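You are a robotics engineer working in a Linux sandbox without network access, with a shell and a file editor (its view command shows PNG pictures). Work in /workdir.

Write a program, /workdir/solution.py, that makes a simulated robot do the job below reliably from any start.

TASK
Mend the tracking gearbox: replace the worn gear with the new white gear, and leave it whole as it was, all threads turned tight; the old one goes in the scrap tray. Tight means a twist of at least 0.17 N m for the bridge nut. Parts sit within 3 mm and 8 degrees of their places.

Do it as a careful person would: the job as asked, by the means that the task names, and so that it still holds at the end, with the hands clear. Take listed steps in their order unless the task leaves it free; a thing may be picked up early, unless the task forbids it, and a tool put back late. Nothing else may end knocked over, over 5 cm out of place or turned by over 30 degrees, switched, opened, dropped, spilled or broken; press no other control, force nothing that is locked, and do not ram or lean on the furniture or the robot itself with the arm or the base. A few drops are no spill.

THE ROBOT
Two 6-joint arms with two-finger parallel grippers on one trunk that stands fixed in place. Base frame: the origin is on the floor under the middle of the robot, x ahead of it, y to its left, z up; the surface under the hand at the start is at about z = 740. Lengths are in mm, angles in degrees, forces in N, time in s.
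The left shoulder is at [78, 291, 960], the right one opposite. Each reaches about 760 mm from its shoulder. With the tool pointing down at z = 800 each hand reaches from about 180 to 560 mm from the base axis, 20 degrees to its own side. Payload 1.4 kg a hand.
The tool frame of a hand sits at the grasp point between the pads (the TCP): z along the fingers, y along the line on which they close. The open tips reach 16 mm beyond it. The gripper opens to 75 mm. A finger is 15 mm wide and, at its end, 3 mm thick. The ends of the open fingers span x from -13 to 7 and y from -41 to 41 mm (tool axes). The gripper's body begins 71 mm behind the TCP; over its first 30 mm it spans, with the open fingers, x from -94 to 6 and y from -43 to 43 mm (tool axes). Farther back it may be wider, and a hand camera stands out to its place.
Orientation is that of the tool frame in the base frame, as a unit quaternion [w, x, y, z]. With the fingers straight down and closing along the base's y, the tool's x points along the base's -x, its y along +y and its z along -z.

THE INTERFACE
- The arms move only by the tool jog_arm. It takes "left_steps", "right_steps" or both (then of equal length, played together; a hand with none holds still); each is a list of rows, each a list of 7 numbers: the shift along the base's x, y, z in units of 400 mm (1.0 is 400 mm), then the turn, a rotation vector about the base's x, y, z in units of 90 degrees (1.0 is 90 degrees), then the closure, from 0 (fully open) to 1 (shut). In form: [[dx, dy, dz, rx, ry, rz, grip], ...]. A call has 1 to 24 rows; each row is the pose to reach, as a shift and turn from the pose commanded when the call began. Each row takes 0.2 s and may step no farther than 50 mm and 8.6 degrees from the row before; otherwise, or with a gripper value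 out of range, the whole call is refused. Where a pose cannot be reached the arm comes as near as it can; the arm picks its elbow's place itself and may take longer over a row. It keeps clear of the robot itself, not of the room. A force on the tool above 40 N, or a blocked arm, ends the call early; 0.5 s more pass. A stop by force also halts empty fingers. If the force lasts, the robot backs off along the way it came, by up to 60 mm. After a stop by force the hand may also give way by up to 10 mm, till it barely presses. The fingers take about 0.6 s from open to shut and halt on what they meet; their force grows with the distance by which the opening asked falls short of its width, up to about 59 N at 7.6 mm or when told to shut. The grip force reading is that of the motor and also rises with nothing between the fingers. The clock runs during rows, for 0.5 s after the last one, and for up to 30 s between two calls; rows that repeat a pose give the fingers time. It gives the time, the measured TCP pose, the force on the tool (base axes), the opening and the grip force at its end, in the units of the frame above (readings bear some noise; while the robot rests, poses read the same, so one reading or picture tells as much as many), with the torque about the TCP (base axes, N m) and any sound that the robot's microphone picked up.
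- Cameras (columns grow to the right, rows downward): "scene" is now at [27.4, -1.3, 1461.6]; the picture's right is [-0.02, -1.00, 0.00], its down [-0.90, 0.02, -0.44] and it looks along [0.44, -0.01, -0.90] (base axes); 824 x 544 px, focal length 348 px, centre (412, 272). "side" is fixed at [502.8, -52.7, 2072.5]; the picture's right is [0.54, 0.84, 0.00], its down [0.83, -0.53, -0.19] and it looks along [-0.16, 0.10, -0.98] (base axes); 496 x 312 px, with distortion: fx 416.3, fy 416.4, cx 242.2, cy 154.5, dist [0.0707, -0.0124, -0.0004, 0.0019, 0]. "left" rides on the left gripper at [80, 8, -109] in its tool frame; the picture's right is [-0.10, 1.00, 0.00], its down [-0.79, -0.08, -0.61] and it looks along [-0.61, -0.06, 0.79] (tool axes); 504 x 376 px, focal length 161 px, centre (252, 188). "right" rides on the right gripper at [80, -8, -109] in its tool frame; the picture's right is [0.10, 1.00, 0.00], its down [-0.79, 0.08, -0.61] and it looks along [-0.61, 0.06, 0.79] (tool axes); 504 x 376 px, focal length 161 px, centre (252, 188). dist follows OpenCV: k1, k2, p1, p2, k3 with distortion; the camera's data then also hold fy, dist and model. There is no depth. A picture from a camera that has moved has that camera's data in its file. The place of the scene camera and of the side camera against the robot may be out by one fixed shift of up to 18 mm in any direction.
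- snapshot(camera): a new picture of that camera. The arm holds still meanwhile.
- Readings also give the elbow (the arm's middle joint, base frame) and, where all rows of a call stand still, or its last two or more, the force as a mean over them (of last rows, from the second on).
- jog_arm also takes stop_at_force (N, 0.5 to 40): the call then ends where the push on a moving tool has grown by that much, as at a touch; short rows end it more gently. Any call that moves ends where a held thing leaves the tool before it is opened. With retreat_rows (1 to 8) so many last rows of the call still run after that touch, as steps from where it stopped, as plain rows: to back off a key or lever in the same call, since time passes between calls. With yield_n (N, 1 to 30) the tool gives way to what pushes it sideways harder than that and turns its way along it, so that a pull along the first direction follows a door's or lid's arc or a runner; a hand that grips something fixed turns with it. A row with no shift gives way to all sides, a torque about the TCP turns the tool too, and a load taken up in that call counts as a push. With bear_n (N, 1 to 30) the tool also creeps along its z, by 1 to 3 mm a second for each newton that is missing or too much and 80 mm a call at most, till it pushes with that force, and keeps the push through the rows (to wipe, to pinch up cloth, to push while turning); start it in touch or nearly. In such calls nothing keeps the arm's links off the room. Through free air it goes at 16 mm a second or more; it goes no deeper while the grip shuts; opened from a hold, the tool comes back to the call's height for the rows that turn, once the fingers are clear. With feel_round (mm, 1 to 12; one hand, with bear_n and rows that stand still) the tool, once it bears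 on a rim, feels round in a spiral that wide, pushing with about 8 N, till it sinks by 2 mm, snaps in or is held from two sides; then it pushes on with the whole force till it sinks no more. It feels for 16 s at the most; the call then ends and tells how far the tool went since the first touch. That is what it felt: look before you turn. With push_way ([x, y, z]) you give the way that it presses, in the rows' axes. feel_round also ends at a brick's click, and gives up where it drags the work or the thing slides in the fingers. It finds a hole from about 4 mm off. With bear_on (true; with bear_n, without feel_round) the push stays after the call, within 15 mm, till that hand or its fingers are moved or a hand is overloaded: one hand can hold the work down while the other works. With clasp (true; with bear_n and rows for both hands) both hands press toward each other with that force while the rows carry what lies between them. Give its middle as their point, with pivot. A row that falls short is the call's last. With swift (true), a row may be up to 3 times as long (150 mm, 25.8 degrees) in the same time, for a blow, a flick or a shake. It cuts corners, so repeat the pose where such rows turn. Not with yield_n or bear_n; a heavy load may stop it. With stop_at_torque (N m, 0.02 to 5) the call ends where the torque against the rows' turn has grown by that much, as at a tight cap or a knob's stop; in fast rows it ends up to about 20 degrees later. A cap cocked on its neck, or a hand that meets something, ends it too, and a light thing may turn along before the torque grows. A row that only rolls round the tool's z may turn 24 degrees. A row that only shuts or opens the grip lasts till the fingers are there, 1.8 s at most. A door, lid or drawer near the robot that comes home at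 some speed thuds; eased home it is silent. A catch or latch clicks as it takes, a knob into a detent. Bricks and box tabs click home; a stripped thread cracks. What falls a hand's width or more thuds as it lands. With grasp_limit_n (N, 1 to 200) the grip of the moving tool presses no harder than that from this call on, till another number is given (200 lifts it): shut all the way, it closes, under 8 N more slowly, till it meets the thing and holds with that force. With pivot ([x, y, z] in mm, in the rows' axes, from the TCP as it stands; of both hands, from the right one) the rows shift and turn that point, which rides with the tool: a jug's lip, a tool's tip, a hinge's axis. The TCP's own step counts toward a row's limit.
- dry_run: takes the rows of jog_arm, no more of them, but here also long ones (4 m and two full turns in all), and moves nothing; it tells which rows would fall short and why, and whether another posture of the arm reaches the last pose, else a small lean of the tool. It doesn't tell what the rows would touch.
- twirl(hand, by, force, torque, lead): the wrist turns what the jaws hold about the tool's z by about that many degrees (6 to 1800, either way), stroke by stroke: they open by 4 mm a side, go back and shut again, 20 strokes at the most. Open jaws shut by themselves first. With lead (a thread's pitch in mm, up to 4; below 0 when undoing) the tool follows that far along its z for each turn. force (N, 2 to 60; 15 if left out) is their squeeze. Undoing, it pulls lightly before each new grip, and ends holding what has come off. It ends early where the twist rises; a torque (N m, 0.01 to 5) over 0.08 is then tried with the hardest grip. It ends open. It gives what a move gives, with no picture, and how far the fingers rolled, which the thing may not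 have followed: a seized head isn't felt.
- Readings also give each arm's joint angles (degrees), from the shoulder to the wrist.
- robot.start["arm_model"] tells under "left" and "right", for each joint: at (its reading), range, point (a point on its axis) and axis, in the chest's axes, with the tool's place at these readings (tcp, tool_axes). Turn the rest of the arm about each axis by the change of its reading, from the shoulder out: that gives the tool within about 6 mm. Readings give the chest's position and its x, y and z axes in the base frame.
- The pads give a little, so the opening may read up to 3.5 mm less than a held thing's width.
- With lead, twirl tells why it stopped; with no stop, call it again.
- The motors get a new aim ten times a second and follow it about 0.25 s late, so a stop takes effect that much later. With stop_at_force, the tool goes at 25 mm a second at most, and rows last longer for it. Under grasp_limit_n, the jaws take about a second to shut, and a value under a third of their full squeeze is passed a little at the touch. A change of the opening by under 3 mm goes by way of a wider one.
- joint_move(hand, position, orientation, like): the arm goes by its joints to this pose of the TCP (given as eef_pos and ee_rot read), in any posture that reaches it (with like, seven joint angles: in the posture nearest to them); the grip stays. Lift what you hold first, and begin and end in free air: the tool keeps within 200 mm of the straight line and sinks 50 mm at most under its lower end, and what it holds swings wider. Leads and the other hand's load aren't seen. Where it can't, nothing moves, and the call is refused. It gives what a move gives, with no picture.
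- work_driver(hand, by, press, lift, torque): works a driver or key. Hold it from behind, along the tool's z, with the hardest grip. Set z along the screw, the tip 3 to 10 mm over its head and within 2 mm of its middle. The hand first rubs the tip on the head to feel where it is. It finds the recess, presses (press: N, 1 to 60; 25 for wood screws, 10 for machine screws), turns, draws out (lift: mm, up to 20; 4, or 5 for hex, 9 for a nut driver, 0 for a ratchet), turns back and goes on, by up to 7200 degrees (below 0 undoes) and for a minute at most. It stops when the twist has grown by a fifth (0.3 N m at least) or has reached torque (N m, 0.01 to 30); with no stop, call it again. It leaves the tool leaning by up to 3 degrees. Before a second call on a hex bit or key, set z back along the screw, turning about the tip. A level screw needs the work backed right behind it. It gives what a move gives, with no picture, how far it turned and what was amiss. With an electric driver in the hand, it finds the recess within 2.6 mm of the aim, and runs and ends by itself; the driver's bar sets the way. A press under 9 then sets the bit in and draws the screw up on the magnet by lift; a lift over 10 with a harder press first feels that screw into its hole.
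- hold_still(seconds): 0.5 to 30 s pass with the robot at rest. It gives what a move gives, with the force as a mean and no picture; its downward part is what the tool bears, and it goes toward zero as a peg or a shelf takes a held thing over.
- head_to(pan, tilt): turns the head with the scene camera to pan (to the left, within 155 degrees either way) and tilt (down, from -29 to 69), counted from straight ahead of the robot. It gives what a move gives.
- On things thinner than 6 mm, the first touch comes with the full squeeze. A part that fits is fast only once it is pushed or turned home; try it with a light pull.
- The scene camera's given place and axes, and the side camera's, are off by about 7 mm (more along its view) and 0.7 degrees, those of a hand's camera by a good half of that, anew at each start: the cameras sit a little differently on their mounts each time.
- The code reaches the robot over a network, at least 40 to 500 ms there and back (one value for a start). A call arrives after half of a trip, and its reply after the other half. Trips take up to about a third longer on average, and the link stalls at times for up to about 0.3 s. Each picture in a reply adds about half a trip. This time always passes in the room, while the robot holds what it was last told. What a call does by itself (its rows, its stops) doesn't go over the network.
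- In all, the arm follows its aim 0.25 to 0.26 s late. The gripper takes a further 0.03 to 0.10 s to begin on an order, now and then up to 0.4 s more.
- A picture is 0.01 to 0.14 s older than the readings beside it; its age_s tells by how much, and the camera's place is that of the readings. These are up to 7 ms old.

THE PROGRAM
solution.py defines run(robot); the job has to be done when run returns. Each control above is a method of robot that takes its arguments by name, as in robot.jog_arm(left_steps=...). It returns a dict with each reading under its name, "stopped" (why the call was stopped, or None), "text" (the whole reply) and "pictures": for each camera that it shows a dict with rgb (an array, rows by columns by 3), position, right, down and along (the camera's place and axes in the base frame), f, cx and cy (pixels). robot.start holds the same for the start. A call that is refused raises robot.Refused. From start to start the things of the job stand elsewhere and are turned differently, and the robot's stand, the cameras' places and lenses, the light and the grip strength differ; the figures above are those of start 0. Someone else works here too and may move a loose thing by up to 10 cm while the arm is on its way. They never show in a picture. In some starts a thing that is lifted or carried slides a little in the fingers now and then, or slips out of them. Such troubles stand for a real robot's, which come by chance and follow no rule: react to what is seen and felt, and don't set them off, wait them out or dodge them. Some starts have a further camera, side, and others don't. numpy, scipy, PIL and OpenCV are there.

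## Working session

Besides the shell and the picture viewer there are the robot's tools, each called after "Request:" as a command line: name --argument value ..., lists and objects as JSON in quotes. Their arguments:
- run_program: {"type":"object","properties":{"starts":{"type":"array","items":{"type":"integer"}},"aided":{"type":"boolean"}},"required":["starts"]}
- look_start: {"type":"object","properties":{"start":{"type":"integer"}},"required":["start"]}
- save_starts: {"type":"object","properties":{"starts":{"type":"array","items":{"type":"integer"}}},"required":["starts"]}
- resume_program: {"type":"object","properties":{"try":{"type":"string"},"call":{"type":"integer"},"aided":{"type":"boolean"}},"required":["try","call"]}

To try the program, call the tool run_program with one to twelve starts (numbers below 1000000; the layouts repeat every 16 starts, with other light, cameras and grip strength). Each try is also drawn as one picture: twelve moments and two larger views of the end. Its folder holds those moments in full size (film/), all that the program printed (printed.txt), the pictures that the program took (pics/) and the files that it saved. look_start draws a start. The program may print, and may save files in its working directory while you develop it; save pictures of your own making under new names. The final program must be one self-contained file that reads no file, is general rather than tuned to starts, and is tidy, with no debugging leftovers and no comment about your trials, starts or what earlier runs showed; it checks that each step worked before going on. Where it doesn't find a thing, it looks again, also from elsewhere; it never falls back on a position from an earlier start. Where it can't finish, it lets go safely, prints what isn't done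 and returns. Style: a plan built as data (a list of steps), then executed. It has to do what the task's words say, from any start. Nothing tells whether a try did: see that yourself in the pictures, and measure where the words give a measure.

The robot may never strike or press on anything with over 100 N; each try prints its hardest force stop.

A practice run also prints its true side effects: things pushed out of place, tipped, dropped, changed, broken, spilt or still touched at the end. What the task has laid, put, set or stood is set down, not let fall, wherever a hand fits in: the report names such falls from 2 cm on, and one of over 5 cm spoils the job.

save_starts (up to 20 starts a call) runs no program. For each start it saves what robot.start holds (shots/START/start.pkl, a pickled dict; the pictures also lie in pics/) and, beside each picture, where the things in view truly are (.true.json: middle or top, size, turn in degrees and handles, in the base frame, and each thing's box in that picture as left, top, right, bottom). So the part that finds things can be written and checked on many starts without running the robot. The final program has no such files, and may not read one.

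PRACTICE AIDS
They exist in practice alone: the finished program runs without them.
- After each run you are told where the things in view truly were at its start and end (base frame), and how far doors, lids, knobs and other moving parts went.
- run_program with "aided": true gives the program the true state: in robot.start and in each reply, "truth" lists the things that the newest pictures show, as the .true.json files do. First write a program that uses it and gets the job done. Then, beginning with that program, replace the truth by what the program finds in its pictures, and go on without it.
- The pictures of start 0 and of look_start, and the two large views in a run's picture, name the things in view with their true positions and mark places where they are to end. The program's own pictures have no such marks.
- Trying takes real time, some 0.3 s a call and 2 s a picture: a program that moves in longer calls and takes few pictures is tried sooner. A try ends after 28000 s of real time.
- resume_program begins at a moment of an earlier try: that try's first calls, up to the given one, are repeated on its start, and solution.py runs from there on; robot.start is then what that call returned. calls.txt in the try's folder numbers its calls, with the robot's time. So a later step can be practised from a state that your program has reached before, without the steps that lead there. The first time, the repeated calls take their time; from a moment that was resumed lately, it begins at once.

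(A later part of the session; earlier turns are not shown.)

```bash
cd /workdir/dev; cat src/g_job.py
```

```text
# ---------------------------------------------------------------- moving the parts

class Mover(Planner):
    """Picks parts up, sets them down and slides them onto their pins."""

    def holding_at(self, place, yaw):
        """The tool's pose that brings the held part to the place; a round part is turned to suit the yaw."""
        target = place @ inverse(self.hold)
        if KINDS[self.held].solids[0].round:
            target = twist(np.r_[0, 0, 0, (np.radians(yaw) - heading(target)) * UP], place[:3, 3]) @ target
        return target

    def height_over(self, place):
        """How high the held part's foot is over a place."""
        return self.place(self.held)[2, 3] - place[2, 3]

    def has_between_fingers(self, name):
        return abs(self.hand.gap - KINDS[name].width) < 4

    def check_grip(self, name):
        if not self.has_between_fingers(name):
            self.forget(name)
            raise Trouble(f"the {name} is not between the fingers")

    def watch(self, name, view, allowed):
        """Checks in a hand picture that a loose thing lies within so many mm of where it did."""
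        before, main = self.lying[name], KINDS[name].solids[0]
        if not self.refind(view, self.hand.camera, name):
            self.forget(name)
            raise Trouble(f"the {name} is not where it was")
        change = difference(self.lying[name], before) * (1, 1, 1, 0, 0, 0 if main.round else main.b / 2)
        if np.linalg.norm(change) > allowed:
            raise Trouble(f"the {name} has been moved")

    def reach_for(self, name, grip, yaw):
        """Brings the open fingers round a part, looking on the way."""
        hand, kind, self.grip = grip.hand, KINDS[name], grip
        self.call_up(hand)
        hand.closure = 1 - (kind.width + SLACK) / hand.OPEN
        hand.travel(shift(z=36) @ grip_pose(self.place(name), kind, yaw, grip.lean), self.safe_height)
        for stage in range(4):
            view = self.look(name in self.seated)
            if name in self.lying:
                self.watch(name, view, 6 if stage else 15)
            target = grip_pose(self.place(name), kind, yaw, grip.lean)
            self.say("reach", name, difference(target, hand.tool))
            if not stage:
                hand.glide(target, 9)
            elif hand.miss(target) < 1 + 0.6 * stage:
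                return
            hand.home_in(target, 1.2)
        raise Trouble(f"the fingers do not get round the {name}")

    def take_hold(self, name, grip):
        """Notes that the shut fingers hold a part, which they have centred and squared."""
        self.check_grip(name)
        hold = inverse(self.hand.tool) @ self.place(name)
        hold[1, 3] = 0
        for axis in (2, 1) if grip.side else (2,):
            hold = moved(hold, np.r_[0, 0, 0, np.cross(hold[:3, axis], hold[:3, axis] * (1, 0, 1))])
        self.forget(name)
        self.held, self.hold, self.taken = name, hold, hold

    def grope(self, target, radius, phase):
        """Circles the held part round the target in a widening spiral, rocking it a little about its pin."""
        centre = (target @ self.hold)[:3, 3]
        rock = 0.3 / POSTS[0] if self.grip.side else 0.02
        radii, angles = np.r_[np.linspace(0.5, radius, 22), 0, 0], phase + np.arange(24) * 2 * np.pi / 7.3
        steps = radii[:, None] * np.c_[np.cos(angles), np.sin(angles), np.zeros((24, 3)), rock * np.sin(1.45 * angles)]
        self.hand.follow(self.hand.path(twist(step, centre) @ target for step in steps), touching=True)

    def slide(self, stages):
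        """Slides the held part straight along its pin, groping lightly where it sticks.

        Each stage is a height over the seat and how near it must come; tells whether it got through all.
        """
        hand, name = self.hand, self.held
        seated = shift(z=-self.height_over(self.seat(name))) @ hand.tool
        for height, slack in stages:
            for attempt in range(3):
                hand.glide(shift(z=height) @ seated, 4, touching=True)
                self.unsettle()
                self.check_grip(name)
                reached = self.height_over(self.seat(name))
                self.say("slide", name, height, reached, difference(hand.tool, shift(z=height) @ seated))
                if abs(height - reached) < slack:
                    break
                if attempt == 2:
                    return False
                self.grope(shift(z=reached + 2.5 * np.sign(height - reached)) @ seated, 2 + attempt, 2.4 * attempt)
        return True

    def draw_off(self):
        """Draws the held part up off its pin; one that sticks is left there."""
        name, kind = self.held, KINDS[self.held]
        foot, clear = self.height_over(self.seat(name)), kind.pin - kind.seat[2] + 9
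        if not self.slide((height, 6) for height in np.linspace(foot, clear, int(abs(clear - foot) / 20) + 2)[1:]):
            self.held, self.seated[name] = None, kind.lands
            raise Trouble(f"the {name} sticks on its pin")

    def lift(self):
        """Lifts the held part straight up, clear of everything."""
        self.hand.rise(self.safe_height, 6)
        self.check_grip(self.held)
        self.look()

    def pick(self, name, grip):
        seated = name in self.seated
        self.reach_for(name, grip, self.yaw_for(name, grip, self.place(name)))
        self.hand.follow([0.0])
        self.take_hold(name, grip)
        if seated:
            self.draw_off()
        self.lift()

    def let_go(self):
        """Opens the fingers and draws them up."""
        hand = self.hand
        hand.follow([hand.joints, min(hand.gap + SLACK, hand.OPEN)], touching=True)
        self.held = None
        hand.rise(self.safe_height)

    def put_down(self, spot):
        """Sets the held part down on the spot, lets go, and checks that it lies there."""
        hand, name = self.hand, self.held
        yaw = self.yaw_for(name, self.grip, spot)
        hand.travel(self.holding_at(shift(z=30) @ spot, yaw), self.safe_height)
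        self.look()
        hand.glide(self.holding_at(shift(z=-2.5) @ spot, yaw), 6, touching=True)
        self.check_grip(name)
        self.say("down", name, self.height_over(spot))
        if self.height_over(spot) > 9:
            raise Trouble(f"something is in the way of the {name}")
        self.lying[name] = shift(z=-self.height_over(spot)) @ level(self.place(name))
        self.let_go()
        self.watch(name, self.look(), np.inf)

    def park(self):
        """Lays the held part on a free spot of the board."""
        self.put_down(self.choose_move(self.held, level(self.place(self.held)), self.grip)[1])

    def fetch(self, name, goal):
        """Picks a part up so that it can go to the goal; one that lies askew or awkwardly is laid elsewhere first."""
        place = self.locate(name)
        grips = self.choose_grips(name, [place, goal]) if tilt(place) < np.radians(6) else []
        if not grips:
            grip, spot = self.choose_move(name, place, goal=goal)
            self.pick(name, grip)
            self.put_down(spot)
            grips = self.choose_grips(name, [self.place(name), goal])
        if not grips:
            raise Trouble(f"no hand can take the {name} to its place")
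        self.pick(name, grips[0][1])

    def lower_onto_pin(self):
        """Aims the held part over its pin and slides it down; each time it does not go on, aims a little aside."""
        hand, name, kind = self.hand, self.held, KINDS[self.held]
        yaw, top = self.yaw_for(name, self.grip, self.seat(name)), kind.pin - kind.seat[2]
        depths = np.linspace(top - 7, kind.lands - 3, int((top - kind.lands) / 18) + 2)
        stages = [(top - 7, 3.5)] + [(height, 6) for height in depths[1:]]
        hand.travel(self.holding_at(self.seat(name, top + 16), yaw), self.safe_height)
        self.look(True)
        for attempt in range(8):
            aside = shift(*np.sqrt(max(attempt - 1, 0)) * np.array([np.cos(2.4 * attempt), np.sin(2.4 * attempt)]))
            hand.glide(aside @ self.holding_at(self.seat(name, top + 4), yaw), 4)
            self.look(True)
            hand.home_in(aside @ self.holding_at(self.seat(name, top + 3), yaw), 0.6)
            self.say("aimed", name)
            if self.slide(stages):
                return
            wrong = self.height_over(self.seat(name, top))
            if abs(wrong) < 6:  # it rests on the pin's top, which tells how it truly sits in the fingers
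                self.hold = self.taken = inverse(hand.tool) @ shift(z=-wrong) @ self.place(name)
            self.draw_off()
        raise Trouble(f"the {name} does not go onto its pin")


class Turner(Mover):
    """Turns the nuts, stroke by stroke. Yaws are in degrees; a falling yaw screws a nut down."""
    TIGHT = 0.17  # N m
    MARGIN = 0.13  # added to that for the thread's friction and the noise of the reading

    def yaw_on(self, name):
        """The tool's yaw, counted without a break across the whole stroke."""
        bearing = self.hand.bearing(self.seat(name))
        return bearing + (np.degrees(heading(self.hand.tool)) - bearing + 180) % 360 - 180

    def circle(self, name, to, step=24.0, pitch=0.0, press=0.0):
        """A joint path round a nut from the present yaw to another, following a thread of that pitch."""
        now = self.yaw_on(name)
        yaws = np.linspace(now, to, int(abs(to - now) / step) + 2)
        heights = np.clip(self.seated[name] + pitch * (yaws - now) / 360, 0, THREAD) - press * (yaws != now)
        return self.hand.path(grip_pose(self.seat(name, height), KINDS[name], yaw, self.grip.lean)
                              for yaw, height in zip(yaws, heights))

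    def swing_to(self, name, to):
        """Opens the fingers and takes them round the nut to a yaw; the picture checks the count of its turns."""
        hand = self.hand
        hand.follow([hand.joints, KINDS[name].width + SLACK] + self.circle(name, to), swift=True)
        counted = np.clip(self.seated[name], 0, THREAD)
        seen = self.height_on_pin(self.look(True), hand.camera, name, counted)
        if seen is not None and abs(seen - counted) > 2:
            self.seated[name] = np.clip(seen, 0, THREAD)

    def get_round(self, name):
        """Brings the open fingers round a nut; gives the swing that turns it."""
        self.call_up(self.choose_swing(name).grip.hand)
        swing = self.choose_swing(name)
        self.reach_for(name, swing.grip, swing.middle)
        return swing

    def stroke(self, name, to, step=24.0, press=0.0, **options):
        """Shuts the fingers on a nut and turns it to a yaw; tells whether nothing stopped it."""
        before, path = self.yaw_on(name), self.circle(name, to, step, PITCH, press)
        done = self.hand.follow([path[0], 0.0] + path[1:], touching=True, swift=step > 8, **options)
        self.seated[name] += PITCH * (self.yaw_on(name) - before) / 360
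        self.unsettle()
        self.say("stroke", name, self.seated[name], done)
        self.check_grip(name)
        return done

    def comes_off(self, name):
        """Pulls lightly on the gripped nut and keeps it if it follows; else goes back down."""
        hand, before, height = self.hand, self.hand.tool, self.seated[name]
        self.take_hold(name, self.grip)
        hand.glide(shift(z=11) @ before, 4, touching=True)
        self.say("pull", name, hand.tool[2, 3] - before[2, 3])
        if hand.tool[2, 3] - before[2, 3] < 5.5:
            hand.glide(before, 4, touching=True)
            self.held, self.seated[name] = None, height
        return self.held is not None

    def tighten(self, name, middle):
        """Turns a nut on in small steps; tells whether it came to resist hard enough.

        The joints' friction is measured first, with the fingers open. Where the nut has long
        been down, the fingers must be slipping on it, and a smaller margin has to do.
        """
        hand, place, torques = self.hand, self.place(name), []
        needed = self.TIGHT + self.MARGIN * (1 if self.seated[name] > -PITCH else 0.4)

        def torque_at(yaw):
            hand.follow(hand.path([grip_pose(place, KINDS[name], yaw, self.grip.lean)]) * 6, touching=True)
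            self.say("torque", name, yaw - middle, self.yaw_on(name) - middle)
            return hand.torque
        self.swing_to(name, middle + 28)
        friction = np.mean([torque_at(middle + 24), torque_at(middle + 20)])
        hand.follow([0.0])
        self.unsettle()
        for aside in range(16, -30, -4):
            torques.append(torque_at(middle + aside) - friction)
            self.seated[name] -= PITCH * 4 / 360
            if len(torques) > 1 and np.mean(torques[-2:]) > needed:
                return True
        return False


# ---------------------------------------------------------------- the steps of the plan

class Job(Turner):
    """Each step goes on from whatever state an earlier attempt has left, and checks its result."""
    MOST_TURNS = THREAD / PITCH + 5

    def unscrew(self, name):
        """Undoes a nut and lifts it off its stud."""
        swing = self.get_round(name)
        self.swing_to(name, swing.high)
        for _ in range(int(self.MOST_TURNS * 360 / (swing.high - swing.low))):
            self.swing_to(name, swing.low)
            last = self.seated[name] + PITCH * (swing.middle - swing.low) / 360 > THREAD + 0.15 * PITCH
            self.stroke(name, swing.middle if last else swing.high)
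            if last and self.comes_off(name):
                return self.lift()
        raise Trouble(f"the {name} does not come off")

    def take_off(self, name):
        """Lays a part of the gearbox on the board."""
        self.locate(name)
        if name in self.seated and KINDS[name].lands:
            self.unscrew(name)
        if name in self.seated:
            grip, spot = self.choose_move(name, self.place(name))
            self.pick(name, grip)
            self.put_down(spot)
        elif name == self.held:
            self.park()

    def scrap(self, name):
        """Lays a part in the scrap tray."""
        def floor():
            return self.locate("tray") @ shift(z=TRAY[0].high)
        if name != self.held:
            if self.in_tray(self.locate(name)):
                return
            self.fetch(name, floor())
        hand = self.hand
        hand.travel(self.holding_at(shift(z=60) @ floor(), self.yaw_for(name, self.grip, floor())), self.safe_height)
        self.watch("tray", self.look(), 15)
        self.put_down(floor())
        if not self.in_tray(self.lying[name]):
            raise Trouble(f"the {name} does not lie in the tray")

    def fit_on(self, name):
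        """Puts a part on its pin and lets it go there."""
        kind = KINDS[name]
        if self.held:
            self.park()
        self.locate(name)
        if self.seated.get(name, np.inf) <= kind.lands:
            return
        self.fetch(name, self.seat(name))
        self.lower_onto_pin()
        self.seated[name] = kind.lands
        self.let_go()
        height = self.height_on_pin(self.look(True), self.hand.camera, name, kind.lands)
        if height is None:
            self.forget(name)
            raise Trouble(f"the {name} is not on its pin")
        if height > kind.lands + 2.5:
            self.seated[name] = height
            raise Trouble(f"the {name} has not gone home")

    def screw_down(self, name):
        """Runs a nut down its stud and turns it tight."""
        self.fit_on(name)
        swing = self.get_round(name)
        self.swing_to(name, swing.low)
        for _ in range(int(2 * self.MOST_TURNS * 360 / (swing.high - swing.low))):
            self.swing_to(name, swing.high)
            near = self.seated[name] < PITCH * ((swing.high - swing.low) / 360 + 0.3)
            free = self.stroke(name, swing.low, 8 if near else 24, 3.0, stop_at_torque=0.3 if near else 0.6)
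            if (not free or self.seated[name] < -PITCH) and self.tighten(name, swing.middle):
                break
        else:
            raise Trouble(f"the {name} does not go tight")
        self.swing_to(name, swing.middle)
        self.let_go()
        if self.seated[name] > 2:
            self.unscrew(name)
            raise Trouble(f"the {name} went on crooked")

    def withdraw(self):
        """Takes the working hand clear of the work."""
        if self.hand:
            self.rest(self.hand)

    def recover(self):
        """After a step went wrong: frees the hand unless it holds a part, and looks at everything anew."""
        self.snags[self.grip] += 1
        if self.held:
            self.hand.follow([0.0])
            if not self.has_between_fingers(self.held):
                self.held = None
        if self.hand and not self.held:
            self.let_go()
        if self.board is not None:
            self.review()

    def carry_out(self, step, *things):
        """Tries a step a few times; gives what went wrong the last time, or None once it has worked."""
        self.snags.clear()
        for attempt in range(5):
            try:
                if attempt:
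                    self.recover()
                step(self, *things)
                return None
            except (Trouble, self.robot.Refused, np.linalg.LinAlgError) as error:
                trouble = error
                self.say("TROUBLE", None, error)
        return trouble

    def give_up(self):
        """Sets down what the hand holds and takes it clear."""
        if self.held:
            self.park()
        self.withdraw()


PLAN = [
    ("find the gearbox", Job.survey),
    ("undo the right nut and lay it aside", Job.take_off, "right nut"),
    ("undo the left nut and lay it aside", Job.take_off, "left nut"),
    ("take the plate off", Job.take_off, "plate"),
    ("take the orange gear off", Job.take_off, "orange gear"),
    ("take the blue gear off", Job.take_off, "blue gear"),
    ("put the worn gear in the scrap tray", Job.scrap, "worn gear"),
    ("fit the white gear", Job.fit_on, "white gear"),
    ("put the blue gear back", Job.fit_on, "blue gear"),
    ("put the orange gear back", Job.fit_on, "orange gear"),
    ("put the plate back", Job.fit_on, "plate"),
    ("put the left nut on", Job.fit_on, "left nut"),
    ("screw the left nut tight", Job.screw_down, "left nut"),
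    ("put the right nut on", Job.fit_on, "right nut"),
    ("screw the right nut tight", Job.screw_down, "right nut"),
    ("look the work over", Job.review),
    ("see that the worn gear is still in the tray", Job.scrap, "worn gear"),
    ("take the hands clear", Job.withdraw),
]


def run(robot):
    job = Job(robot)
    for number, (words, *step) in enumerate(PLAN):
        trouble = job.carry_out(*step)
        job.say("MARK", None, number, words)
        if trouble:
            job.carry_out(Job.give_up)
            print(f"Could not {words}: {trouble}.")
            print("Not done: " + "; ".join(later[0] for later in PLAN[number:]) + ".")
            return
    print("The gearbox is mended.")
```

```bash
cd /workdir/dev; cat src/z_dev.py; cat build.sh; cat exp/full.py; cat lib.py; cat t12.py; ls
```

```text
# ---------------------------------------------------------------- dev harness
import pickle, time, os
np.set_printoptions(precision=1, suppress=True, linewidth=170)
DEV = {"calls": 0, "log": [], "fits": [], "t0": time.time()}
class Spy:
    def __init__(s, robot): s._r = robot; s.start = robot.start; s.Refused = robot.Refused
    def __getattr__(s, name):
        f = getattr(s._r, name)
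        def call(**kw):
            r = f(**kw); DEV["calls"] += 1; DEV["log"].append((DEV["calls"], name, kw, r))
            if "time" in r: DEV["time"] = r["time"]
            for line in r["text"].split("\n"):
                if not line.startswith(("time:", "left_", "right_", "chest", "head pan", "taken", "left joints", "right joints")): print("   NOTE", DEV["calls"], line[:300])
            if name == "snapshot": DEV["pic"] = DEV["calls"]
            DEV["truth"] = r.get("truth")
            return r
        return call
_fit = View.fit
def _spy_fit(s, guess, solids, others, centre, doubt, *a, **k):
    f = _fit(s, guess, solids, others, centre, doubt, *a, **k)
    DEV["fits"].append(dict(pic=DEV.get("pic"), guess=guess, solids=[tuple(x) for x in solids], others=[(T, [tuple(x) for x in S]) for T, S in others], frame=f.frame, centre=centre, doubt=doubt, matched=f.matched, share=f.share, free=np.packbits(s.free > .5)))
    return f
View.fit = _spy_fit
def mark(job, label):
    st = {k: v for k, v in job.__dict__.items() if k not in ("robot", "hands", "hand")}
    st["hand"] = job.hand.side if job.hand else None
    st["snags"] = Counter()
    if st.get("grip"): st["grip"] = (st["grip"].hand.side,) + tuple(st["grip"][1:])
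    hs = [dict({k: v for k, v in h.__dict__.items() if k not in ("robot", "chain", "truing")}, _chain=h.chain.__dict__, _truing={k: v for k, v in h.truing.__dict__.items() if k != "chain"}) for h in job.hands]
    pickle.dump((st, hs, DEV["calls"], DEV.get("chassis")), open("state_%d.pkl" % DEV["calls"], "wb"))
    print("MARK %s: call %d, sim %.0f s, real %.0f s" % (label, DEV["calls"], DEV.get("time", 0), time.time() - DEV["t0"]))
def restore(robot, path):
    st, hs, DEV["calls"], DEV["chassis"] = pickle.load(open(path, "rb"))
    job = Job.__new__(Job); job.__dict__.update(st); job.robot = robot; job.hands = []
    for d in hs:
        h = Hand.__new__(Hand); h.chain = Chain.__new__(Chain); h.chain.__dict__.update(d.pop("_chain")); h.truing = Truing.__new__(Truing); h.truing.__dict__.update(d.pop("_truing")); h.truing.chain = h.chain
        h.__dict__.update(d); h.robot = robot; job.hands.append(h)
    job.hand = {h.side: h for h in job.hands}.get(st["hand"])
    if st.get("grip"): job.grip = Grip({h.side: h for h in job.hands}[st["grip"][0]], *st["grip"][1:])
    return job
def tell(*names):
    for t in DEV.get("truth") or []:
        if t["name"] in names and "centre" in t: print("   truth", t["name"], t["centre"], t.get("yaw"), t.get("tilt"))
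def state(h, label=""):
    r = h.reply; s = h.side
    print("  %-12s t=%.0f tool %s F %s M %s gap %.1f grip %.1f lag %s" % (label, r["time"], h.tool[:3,3], r[s+"_force"], r[s+"_moment"], h.gap, r[s+"_gripper_force"], deg(difference(h.chain.forward(h.joints)[0], h.command))))
TRUE_NAMES = {"left nut": "bridge nut", "right nut": "bridge nut", "plate": "bridge plate", "tray": "scrap tray"}
HALF = {"left nut": 7.4, "right nut": 7.4, "plate": 3, "tray": 12.3}
def truth_of(job, name):
    T = [t for t in DEV.get("truth") or [] if "centre" in t]
    for t in T:
        if t["name"] == "gearbox chassis" and DEV.get("chassis") is None: DEV["chassis"] = np.array(t["centre"]) - (0, 0, 45)
        if t["name"] == "gearbox chassis": DEV["now"] = t
    if name is None:
        t = DEV.get("now")
        return "| chassis moved %s yaw %d tilt %d" % (np.array(t["centre"]) - (0, 0, 45) - DEV["chassis"], t["yaw"] + 90, t["tilt"]) if t else ""
    place = job.place(name)
    if DEV.get("chassis") is None: return ""
    if place is None: return "| unknown; true %s" % [(np.array(t["centre"]) - DEV["chassis"], t["tilt"]) for t in T if t["name"] == TRUE_NAMES.get(name, name)]
    origin = np.array(DEV["now"]["centre"]) - (0, 0, 45) if DEV.get("now") else DEV["chassis"]
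    mine = apply(inverse(job.gearbox) @ place, (0, 0, HALF.get(name, 9)))
    T = [t for t in T if t["name"] == TRUE_NAMES.get(name, name)]
    if not T: return "| mine %s" % np.round(mine, 1)
    t = min(T, key=lambda t: np.linalg.norm(np.array(t["centre"]) - origin - mine))
    c = np.array(t["centre"]) - origin
    return "| true %s yaw %d tilt %d err %s mytilt %.1f" % (c.astype(int), t["yaw"], t["tilt"], np.round(mine - c, 1), np.degrees(tilt(place)))
def _say(job, label, name, *words):
    if label == "MARK": return mark(job, "%d %s" % words)
    if label == "TROUBLE": print("TROUBLE", DEV["calls"], repr(words[0])); DEV.setdefault("troubles", []).append((DEV["calls"], str(words[0]))); return mark(job, "trouble")
    h = job.hand or job.hands[0]; r = h.reply
    words = [deg(w) if isinstance(w, np.ndarray) and w.shape == (6,) else round(float(w), 2) if isinstance(w, float) else w for w in words]
    print("  %d %s %s" % (DEV["calls"], label, name or ""), *words, "%s gap %.1f Fz %.0f Mz %.2f" % (h.side[0].upper(), h.gap, r[h.side + "_force"][2], r[h.side + "_moment"][2]), truth_of(job, name))
Bench.say = _say
Hand.say = lambda h, label, d: print('  %d %s' % (DEV['calls'], label), deg(d))
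def dump():
    for n, name, kw, r in DEV["log"]:
        r.pop("text", None) if not r.get("stopped") else None
    pickle.dump(dict(log=DEV["log"], fits=DEV["fits"]), open("log.pkl", "wb"))
def deg(v): return np.r_[v[:3], np.degrees(v[3:])]
def start_number(): return int(os.getcwd().split("start")[-1])
#!/bin/bash
# build.sh experiment.py -> dev solution ; build.sh (no args) -> final
cd /workdir/dev
if [ -n "$1" ]; then cat src/[a-y]_*.py src/z_dev.py "$1" > ../solution.py; else cat src/[a-y]_*.py | grep -v '^ *\(self\|job\)\.say(' > ../solution.py; fi
python3 -m py_compile ../solution.py; rm -rf ../__pycache__
import traceback, sys
_run = run
def run(robot):
    out = sys.stdout; sys.stdout = open("trace.txt", "w", buffering=1)
    try: _run(Spy(robot))
    except Exception: traceback.print_exc(file=sys.stdout)
    finally:
        dump(); sys.stdout = out
        print(open("trace.txt").read().strip().split("\n")[-1][:200], DEV.get("time"), DEV.get("troubles"))
import glob,os,pickle,json,sys,time
_d=os.path.dirname(os.path.abspath(__file__))
exec(compile(''.join(open(f).read() for f in sorted(glob.glob(_d+'/src/[a-y]_*.py'))),'src','exec'))
Bench.say=Hand.say=lambda *a: None
from mont import mont,scat
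np.set_printoptions(precision=2,suppress=True,linewidth=180)
def start(s): return pickle.load(open(f'/workdir/shots/{s}/start.pkl','rb'))
def truth(s):
    T={}
    for f in glob.glob(f'/workdir/shots/{s}/pics/*.true.json'):
        for t in json.load(open(f))['things']:
            if 'centre' in t: T[t['name']]=t
    return T
from lib import *
class R: pass
Bench.say=lambda *a:None
def bench(s,cls=None):
    r=R(); r.start=start(s); T=truth(s); b=(cls or Job)(r)
    c=T['gearbox chassis']['centre']; b.board=b.gearbox=shift(c[0],c[1],749)
    w=T['white gear']; b.lying['white gear']=shift(w['centre'][0],w['centre'][1],749)
    if w['tilt']>5: b.lying['white gear']=pose(turn([0,-np.radians(w['tilt']),0]),(w['centre'][0]+3,w['centre'][1],748))
    t=T['scrap tray']; b.lying['tray']=pose(turn(UP*np.radians(t['yaw'])),(t['centre'][0],t['centre'][1],749))
    return b
def g2s(g): return None if g is None else '%s lean %d side %s'%(g.hand.side,g.lean,g.side)
def gs(l): return [(round(c),g2s(g)) for c,g in l]
if __name__=='__main__':
  for s in map(int,sys.argv[1:]):
    t0=time.time(); b=bench(s); print('== start',s,b.gearbox[:2,3],'white',b.lying['white gear'][:2,3]-b.gearbox[:2,3],'tray',b.lying['tray'][:2,3]-b.gearbox[:2,3])
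    for n in ('right nut','left nut','plate','orange gear','blue gear'):
        g=None
        if 'nut' in n: g,lo,_,hi=b.choose_swing(n); print('   swing',g2s(g),round(hi-lo),end=''); del b.seated[n]
        g,spot=b.choose_move(n,b.seat(n),g); b.hand=g.hand
        print('  ',n,g2s(g),'spot',spot[:2,3]-b.gearbox[:2,3],round(np.degrees(heading(spot))),'%.1fs'%(time.time()-t0))
        b.seated.pop(n,0); b.lying[n]=spot
    print('   worn',gs(b.choose_grips('worn gear',[b.seat('worn gear'),b.lying['tray']@shift(z=4)])))
    del b.seated['worn gear']
    if tilt(b.lying['white gear'])>.1:
        g,spot=b.choose_move('white gear',b.lying['white gear'],goal=b.seat('white gear')); print('   relay',g2s(g),spot[:2,3]-b.gearbox[:2,3]); b.lying['white gear']=spot
    for n in ('white gear','blue gear','orange gear','plate','left nut','right nut'):
        print('   back',n,gs(b.choose_grips(n,[b.lying[n],b.seat(n)])),'%.1fs'%(time.time()-t0)); del b.lying[n]; b.seated[n]=0
ba.py
base0.py
build.sh
exp
fing.py
fit003.pkl
fit003b.pkl
fit004.pkl
kin0.py
lag.py
lib.py
looks.py
m012.pkl
mont.py
qe.pkl
show.py
src
src_v1
src_v2
src_v3
t1.py
t10.py
t11.py
t12.py
t13.py
t14.py
t15.py
t16.py
t17.py
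t18.py
t19.py
t2.py
t20.py
t21.py
t22.py
t23.py
t24.py
t3.py
t4.py
t5.py
t6.py
t7.py
t8.py
t9.py
vis0.py
```

```bash
cd /workdir; ls; ls runs 2>/dev/null | tail -30; ls shots | head -40; cat dev/show.py dev/t20.py dev/t21.py; diff dev/src_v3/c_vision.py dev/src/c_vision.py | head -80
```

```text
dev
pics
runs
shots
solution.py
start0
011_start12
011_start14
011_start5
011_start7
012_start0
012_start1
012_start11
012_start12
012_start13
012_start2
012_start3
012_start4
012_start5
012_start6
012_start8
012_start9
013_start19
013_start20
013_start23
013_start25
013_start26
013_start27
013_start28
013_start29
013_start30
013_start31
013_start32
013_start37
014_start12
014_start28
0
1
10
11
12
13
14
15
2
3
4
5
6
7
8
9
from lib import *
from PIL import Image,ImageDraw
def load(run): return pickle.load(open(f'/workdir/runs/{run}/log.pkl','rb'))
def pictures(L): return {n:list(r['pictures'].values())[0] for n,name,kw,r in L['log'] if name=='snapshot'}
def overlay(pic,fits,scale=2,guess=False,crop=None):
    v=View(pic); im=Image.fromarray(np.asarray(pic['rgb'],np.uint8)); im=im.resize((im.width*scale,im.height*scale),Image.BICUBIC); d=ImageDraw.Draw(im)
    for f in fits:
        v.free=np.unpackbits(f['free'])[:v.free.size].reshape(v.free.shape).astype(np.float32)
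        S=[Solid(*x) for x in f['solids']]; O=[(T,[Solid(*x) for x in SS]) for T,SS in f['others']]
        for fr,col in ([(f['guess'],(255,0,255))] if guess else [])+[(f['frame'],(0,255,0))]:
            p,px,n,c=v.visible_edges(fr,S,O)
            for a,b in (px+.5)*scale-.5: d.point((round(a),round(b)),fill=col)
    if crop: im=im.crop([c*scale for c in crop])
    return im
if __name__=='__main__':
    import argparse
    ap=argparse.ArgumentParser(); ap.add_argument('run'); ap.add_argument('pics',nargs='*',type=int); ap.add_argument('-s',type=int,default=1); ap.add_argument('-c',type=int,default=3); ap.add_argument('-g',action='store_true'); ap.add_argument('-n',action='store_true'); ap.add_argument('--crop',type=int,nargs=4)
    a=ap.parse_args(); L=load(a.run); P=pictures(L)
    ns=a.pics or list(P)
    print(list(P))
    ims=[overlay(P[n],[] if a.n else [f for f in L['fits'] if f['pic']==n],a.s,a.g,a.crop) for n in ns]
    for f in L['fits']:
        if f['pic'] in ns: print(f['pic'],f['solids'][0][1],f['matched'],round(f['share'],2))
    mont(ims,a.c,labels=ns)
from show import *
import sys
run=sys.argv[1]; a,b=int(sys.argv[2]),int(sys.argv[3]); side=sys.argv[4] if len(sys.argv)>4 else 'left'
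L=load(run)
for n,name,kw,r in L['log']:
    if a<=n<=b:
        if name=='snapshot': print(n,name); continue
        rows=kw.get(side+'_steps')
        print(n,name,{k:v for k,v in kw.items() if 'steps' not in k},'rows',len(rows) if rows else '', 't %.1f'%r['time'],'pos',r[side+'_eef_pos'],'gap',r[side+'_finger_gap'],'gf',r[side+'_gripper_force'],'F',r[side+'_force'],'M',r[side+'_moment'], r['stopped'] and r['stopped'][:30])
        if rows and len(sys.argv)>5:
            for x in rows: print('     ',np.round(np.array(x)*[400,400,400,90,90,90,1],2))
        T=[t for t in r.get('truth') or [] if 'nut' in t['name'] and 'centre' in t]
from show import *
ims=[];labs=[]
for spec in sys.argv[1:]:
    run,n,col=spec.split(':'); n=int(n); L=load(run); P=pictures(L)
    f=[f for f in L['fits'] if f['pic']==n and f['solids'][0][1]==col][0]
    v=View(P[n]); c=v.project(apply(f['frame'],(0,0,8))).astype(int); h=64
    im=Image.fromarray(np.asarray(P[n]['rgb'],np.uint8)).crop((c[0]-h,c[1]-h,c[0]+h,c[1]+h)).resize((256,256),Image.BICUBIC)
    ims.append(im); labs.append(spec[4:])
    g=np.array([(r*np.cos(a),r*np.sin(a),7.5) for r in (16,20,23) for a in np.radians(np.arange(-60,61,10))]); F=f['frame'].copy()
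    e=inverse(F)[:3,3]; g=g@turn(UP*np.arctan2(e[1],e[0])).T
    print(spec,np.median(v.sample(v.shades,v.project(apply(F,g))[None])[0],0),SHADES[COLOUR_NAMES.index('worn')],SHADES[0])
mont(ims,4,labels=labs)
18a19,28
> def votes_for(shades, colour, expected):
>     """From -1 to 1, whether each shade is a named colour rather than the numbered one expected there."""
>     sought, behind = SHADES[COLOUR_NAMES.index(colour)], SHADES[expected]
>     way, offset = sought - behind, shades - (sought + behind) / 2
>     square = np.sum(way ** 2, -1) + 1e-6
>     along = np.sum(offset * way, -1) / square
>     aside = np.linalg.norm(offset - np.clip(along, -0.5, 1)[..., None] * way, axis=-1)
>     return np.minimum(np.clip(4 * along, -1, 1), np.clip(3 - aside / 0.12, -0.5, 1)) * np.minimum(square / 0.04, 1)
> 
> 
262,264c272,273
<     covered = view.cast([(inverse(camera) @ place, body) for place, body in known], pixels)[1] > 0
<     like = likeness(shades, main.colour) - likeness(shades, "wood")
<     like = (like * free * ~covered.reshape(free.shape)).astype(np.float32)
---
>     expected = view.cast([(inverse(camera) @ place, body) for place, body in known], pixels)[1]
>     like = (votes_for(shades, main.colour, expected.reshape(free.shape)) * free).astype(np.float32)
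278a288,331
> 
> 
> class Patch:
>     """The part of a picture round a guessed pose of a thing, to judge other poses by."""
> 
>     def __init__(self, view, camera, solids, guess, known):
>         self.view, self.solids, self.back = view, solids, inverse(camera)
>         rim = view.project(apply(self.back @ guess, footprint(solids) * (1.7, 1.7 if solids[0].round else 1.2, 1)))
>         size = np.array(view.free.shape[::-1])
>         low, high = np.clip(rim.min(0) - 8, 0, size - 1), np.clip(rim.max(0) + 8, 1, size)
>         step = max(1.0, np.sqrt(np.prod(high - low) / 3000))
>         pixels = np.stack(np.meshgrid(*(np.arange(a, b, step) for a, b in zip(low, high))), -1).reshape(-1, 2)
>         self.pixels = pixels[view.is_free(pixels)]
>         self.depth, expected = view.cast([(self.back @ place, body) for place, body in known], self.pixels)
>         self.shades = view.shades[tuple(np.round(self.pixels).astype(int).clip(0, size - 1).T[::-1])]
>         self.votes = votes_for(self.shades, solids[0].colour, expected)
> 
>     def overlap(self, place):
>         """From 0 to 1, how well the thing at this pose covers the pixels of its colour and no others."""
>         depth, colour = self.view.cast([(self.back @ place, self.solids)], self.pixels)
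>         holes = (depth < self.depth) & (colour == COLOUR_NAMES.index("hole"))
>         face = (depth < self.depth) & ~holes
>         if face.sum() < 20:
>             return 0.0
>         dark = np.clip((np.median(self.shades[face, 2]) - self.shades[holes, 2]) / 0.25, 0, 1)
>         ayes, noes = np.maximum(self.votes, 0), np.maximum(-self.votes, 0)
>         return (0.85 * ayes[face].sum() / (ayes[~holes].sum() + noes[face].sum() + 1)
>                 + 0.15 * (dark.sum() + 2) / (len(dark) + 4))
> 
>     def likeliest(self, heights, count=4):
>         """Unlike poses of a round thing, its middle at one of the heights, that best cover the patch's colour."""
>         camera, ayes = inverse(self.back), np.maximum(self.votes, 0) + 1e-9
>         target = ayes @ self.pixels / ayes.sum()
>         for _ in range(3):
>             near = ayes * np.exp(-4.5 * np.sum(((self.pixels - target) / np.ptp(self.pixels, axis=0)) ** 2, 1))
>             target = near @ self.pixels / near.sum()
>         ray = camera[:3, :3] @ self.view.rays(target)
>         places = [pose(rotation, camera[:3, 3] + ray * (height - camera[2, 3]) / ray[2]
>                        - middle_of(pose(rotation), self.solids)) for rotation in attitudes() for height in heights]
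>         best = []
>         for place in sorted(places, key=self.overlap, reverse=True):
>             if all(place[:3, 2] @ other[:3, 2] < 0.7 for other in best):
>                 best.append(place)
>         return best[:count]
```

```bash
cd /workdir; ls runs/013_start23 runs/013_start29; cat runs/013_start23/printed.txt | tail -20; grep -n "TROUBLE\|MARK" runs/013_start29/trace.txt; cd dev; python3 show.py 013_start29 503 512 525 535 -n -c 2
```

```text
runs/013_start23:
calls.txt
film
film.png
log.pkl
pics
printed.txt
solution.py
state_176.pkl
state_198.pkl
state_221.pkl
state_243.pkl
state_274.pkl
state_312.pkl
state_341.pkl
state_375.pkl
state_383.pkl
state_423.pkl
state_452.pkl
state_5.pkl
state_548.pkl
state_557.pkl
state_606.pkl
state_703.pkl
state_706.pkl
state_97.pkl
trace.txt

runs/013_start29:
calls.txt
film
film.png
log.pkl
pics
printed.txt
solution.py
state_102.pkl
state_193.pkl
state_216.pkl
state_237.pkl
state_258.pkl
state_292.pkl
state_350.pkl
state_382.pkl
state_386.pkl
state_424.pkl
state_480.pkl
state_494.pkl
state_503.pkl
state_512.pkl
state_525.pkl
state_535.pkl
state_6.pkl
trace.txt
The gearbox is mended. 1067.7 [(383, 'the plate is not between the fingers'), (557, 'the right nut is not between the fingers')]
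3:MARK 0 find the gearbox: call 6, sim 7 s, real 10 s
58:MARK 1 undo the right nut and lay it aside: call 102, sim 171 s, real 281 s
112:MARK 2 undo the left nut and lay it aside: call 193, sim 324 s, real 534 s
127:MARK 3 take the plate off: call 216, sim 355 s, real 580 s
141:MARK 4 take the orange gear off: call 237, sim 385 s, real 626 s
156:MARK 5 take the blue gear off: call 258, sim 415 s, real 676 s
176:MARK 6 put the worn gear in the scrap tray: call 292, sim 467 s, real 762 s
213:MARK 7 fit the white gear: call 350, sim 551 s, real 888 s
234:MARK 8 put the blue gear back: call 382, sim 596 s, real 949 s
238:TROUBLE 386 Trouble('the orange gear has been moved')
239:MARK trouble: call 386, sim 603 s, real 956 s
269:MARK 9 put the orange gear back: call 424, sim 654 s, real 1023 s
307:MARK 10 put the plate back: call 480, sim 738 s, real 1125 s
320:TROUBLE 494 Trouble('the left nut is not between the fingers')
321:MARK trouble: call 494, sim 759 s, real 1148 s
332:TROUBLE 503 Trouble('the left nut is not where it was')
333:MARK trouble: call 503, sim 773 s, real 1165 s
344:TROUBLE 512 Trouble('the left nut is not where it was')
345:MARK trouble: call 512, sim 788 s, real 1184 s
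359:TROUBLE 525 Trouble('the left nut is not where it was')
360:MARK trouble: call 525, sim 807 s, real 1203 s
371:TROUBLE 535 Trouble('the left nut is not where it was')
372:MARK trouble: call 535, sim 824 s, real 1219 s
373:MARK 11 put the left nut on: call 535, sim 824 s, real 1219 s
[6, 9, 13, 18, 21, 29, 32, 36, 40, 45, 50, 55, 60, 65, 69, 74, 79, 84, 89, 94, 97, 102, 108, 111, 115, 118, 121, 124, 128, 132, 137, 142, 147, 151, 156, 161, 165, 170, 174, 179, 184, 188, 193, 197, 200, 206, 211, 216, 220, 223, 229, 232, 237, 240, 243, 250, 253, 258, 263, 268, 278, 281, 287, 292, 296, 301, 306, 310, 314, 320, 324, 327, 331, 334, 337, 350, 357, 360, 364, 368, 371, 382, 386, 393, 396, 402, 406, 409, 412, 424, 428, 431, 435, 439, 443, 463, 480, 484, 489, 492, 500, 503, 509, 512, 519, 522, 525, 531, 535]
503 dark 188 0.88
503 brass 28 0.45
503 brass 14 0.35
503 brass 0 0.0
503 brass 30 0.49
512 dark 252 0.83
512 brass 34 0.5
512 brass 0 0.0
512 brass 10 0.23
512 brass 32 0.47
525 dark 117 0.84
525 brass 32 0.47
525 brass 23 0.42
525 brass 0 0.0
525 brass 2 0.03
535 dark 217 0.7
535 brass 34 0.5
535 brass 0 0.0
535 brass 35 0.51
535 brass 0 0.0
```

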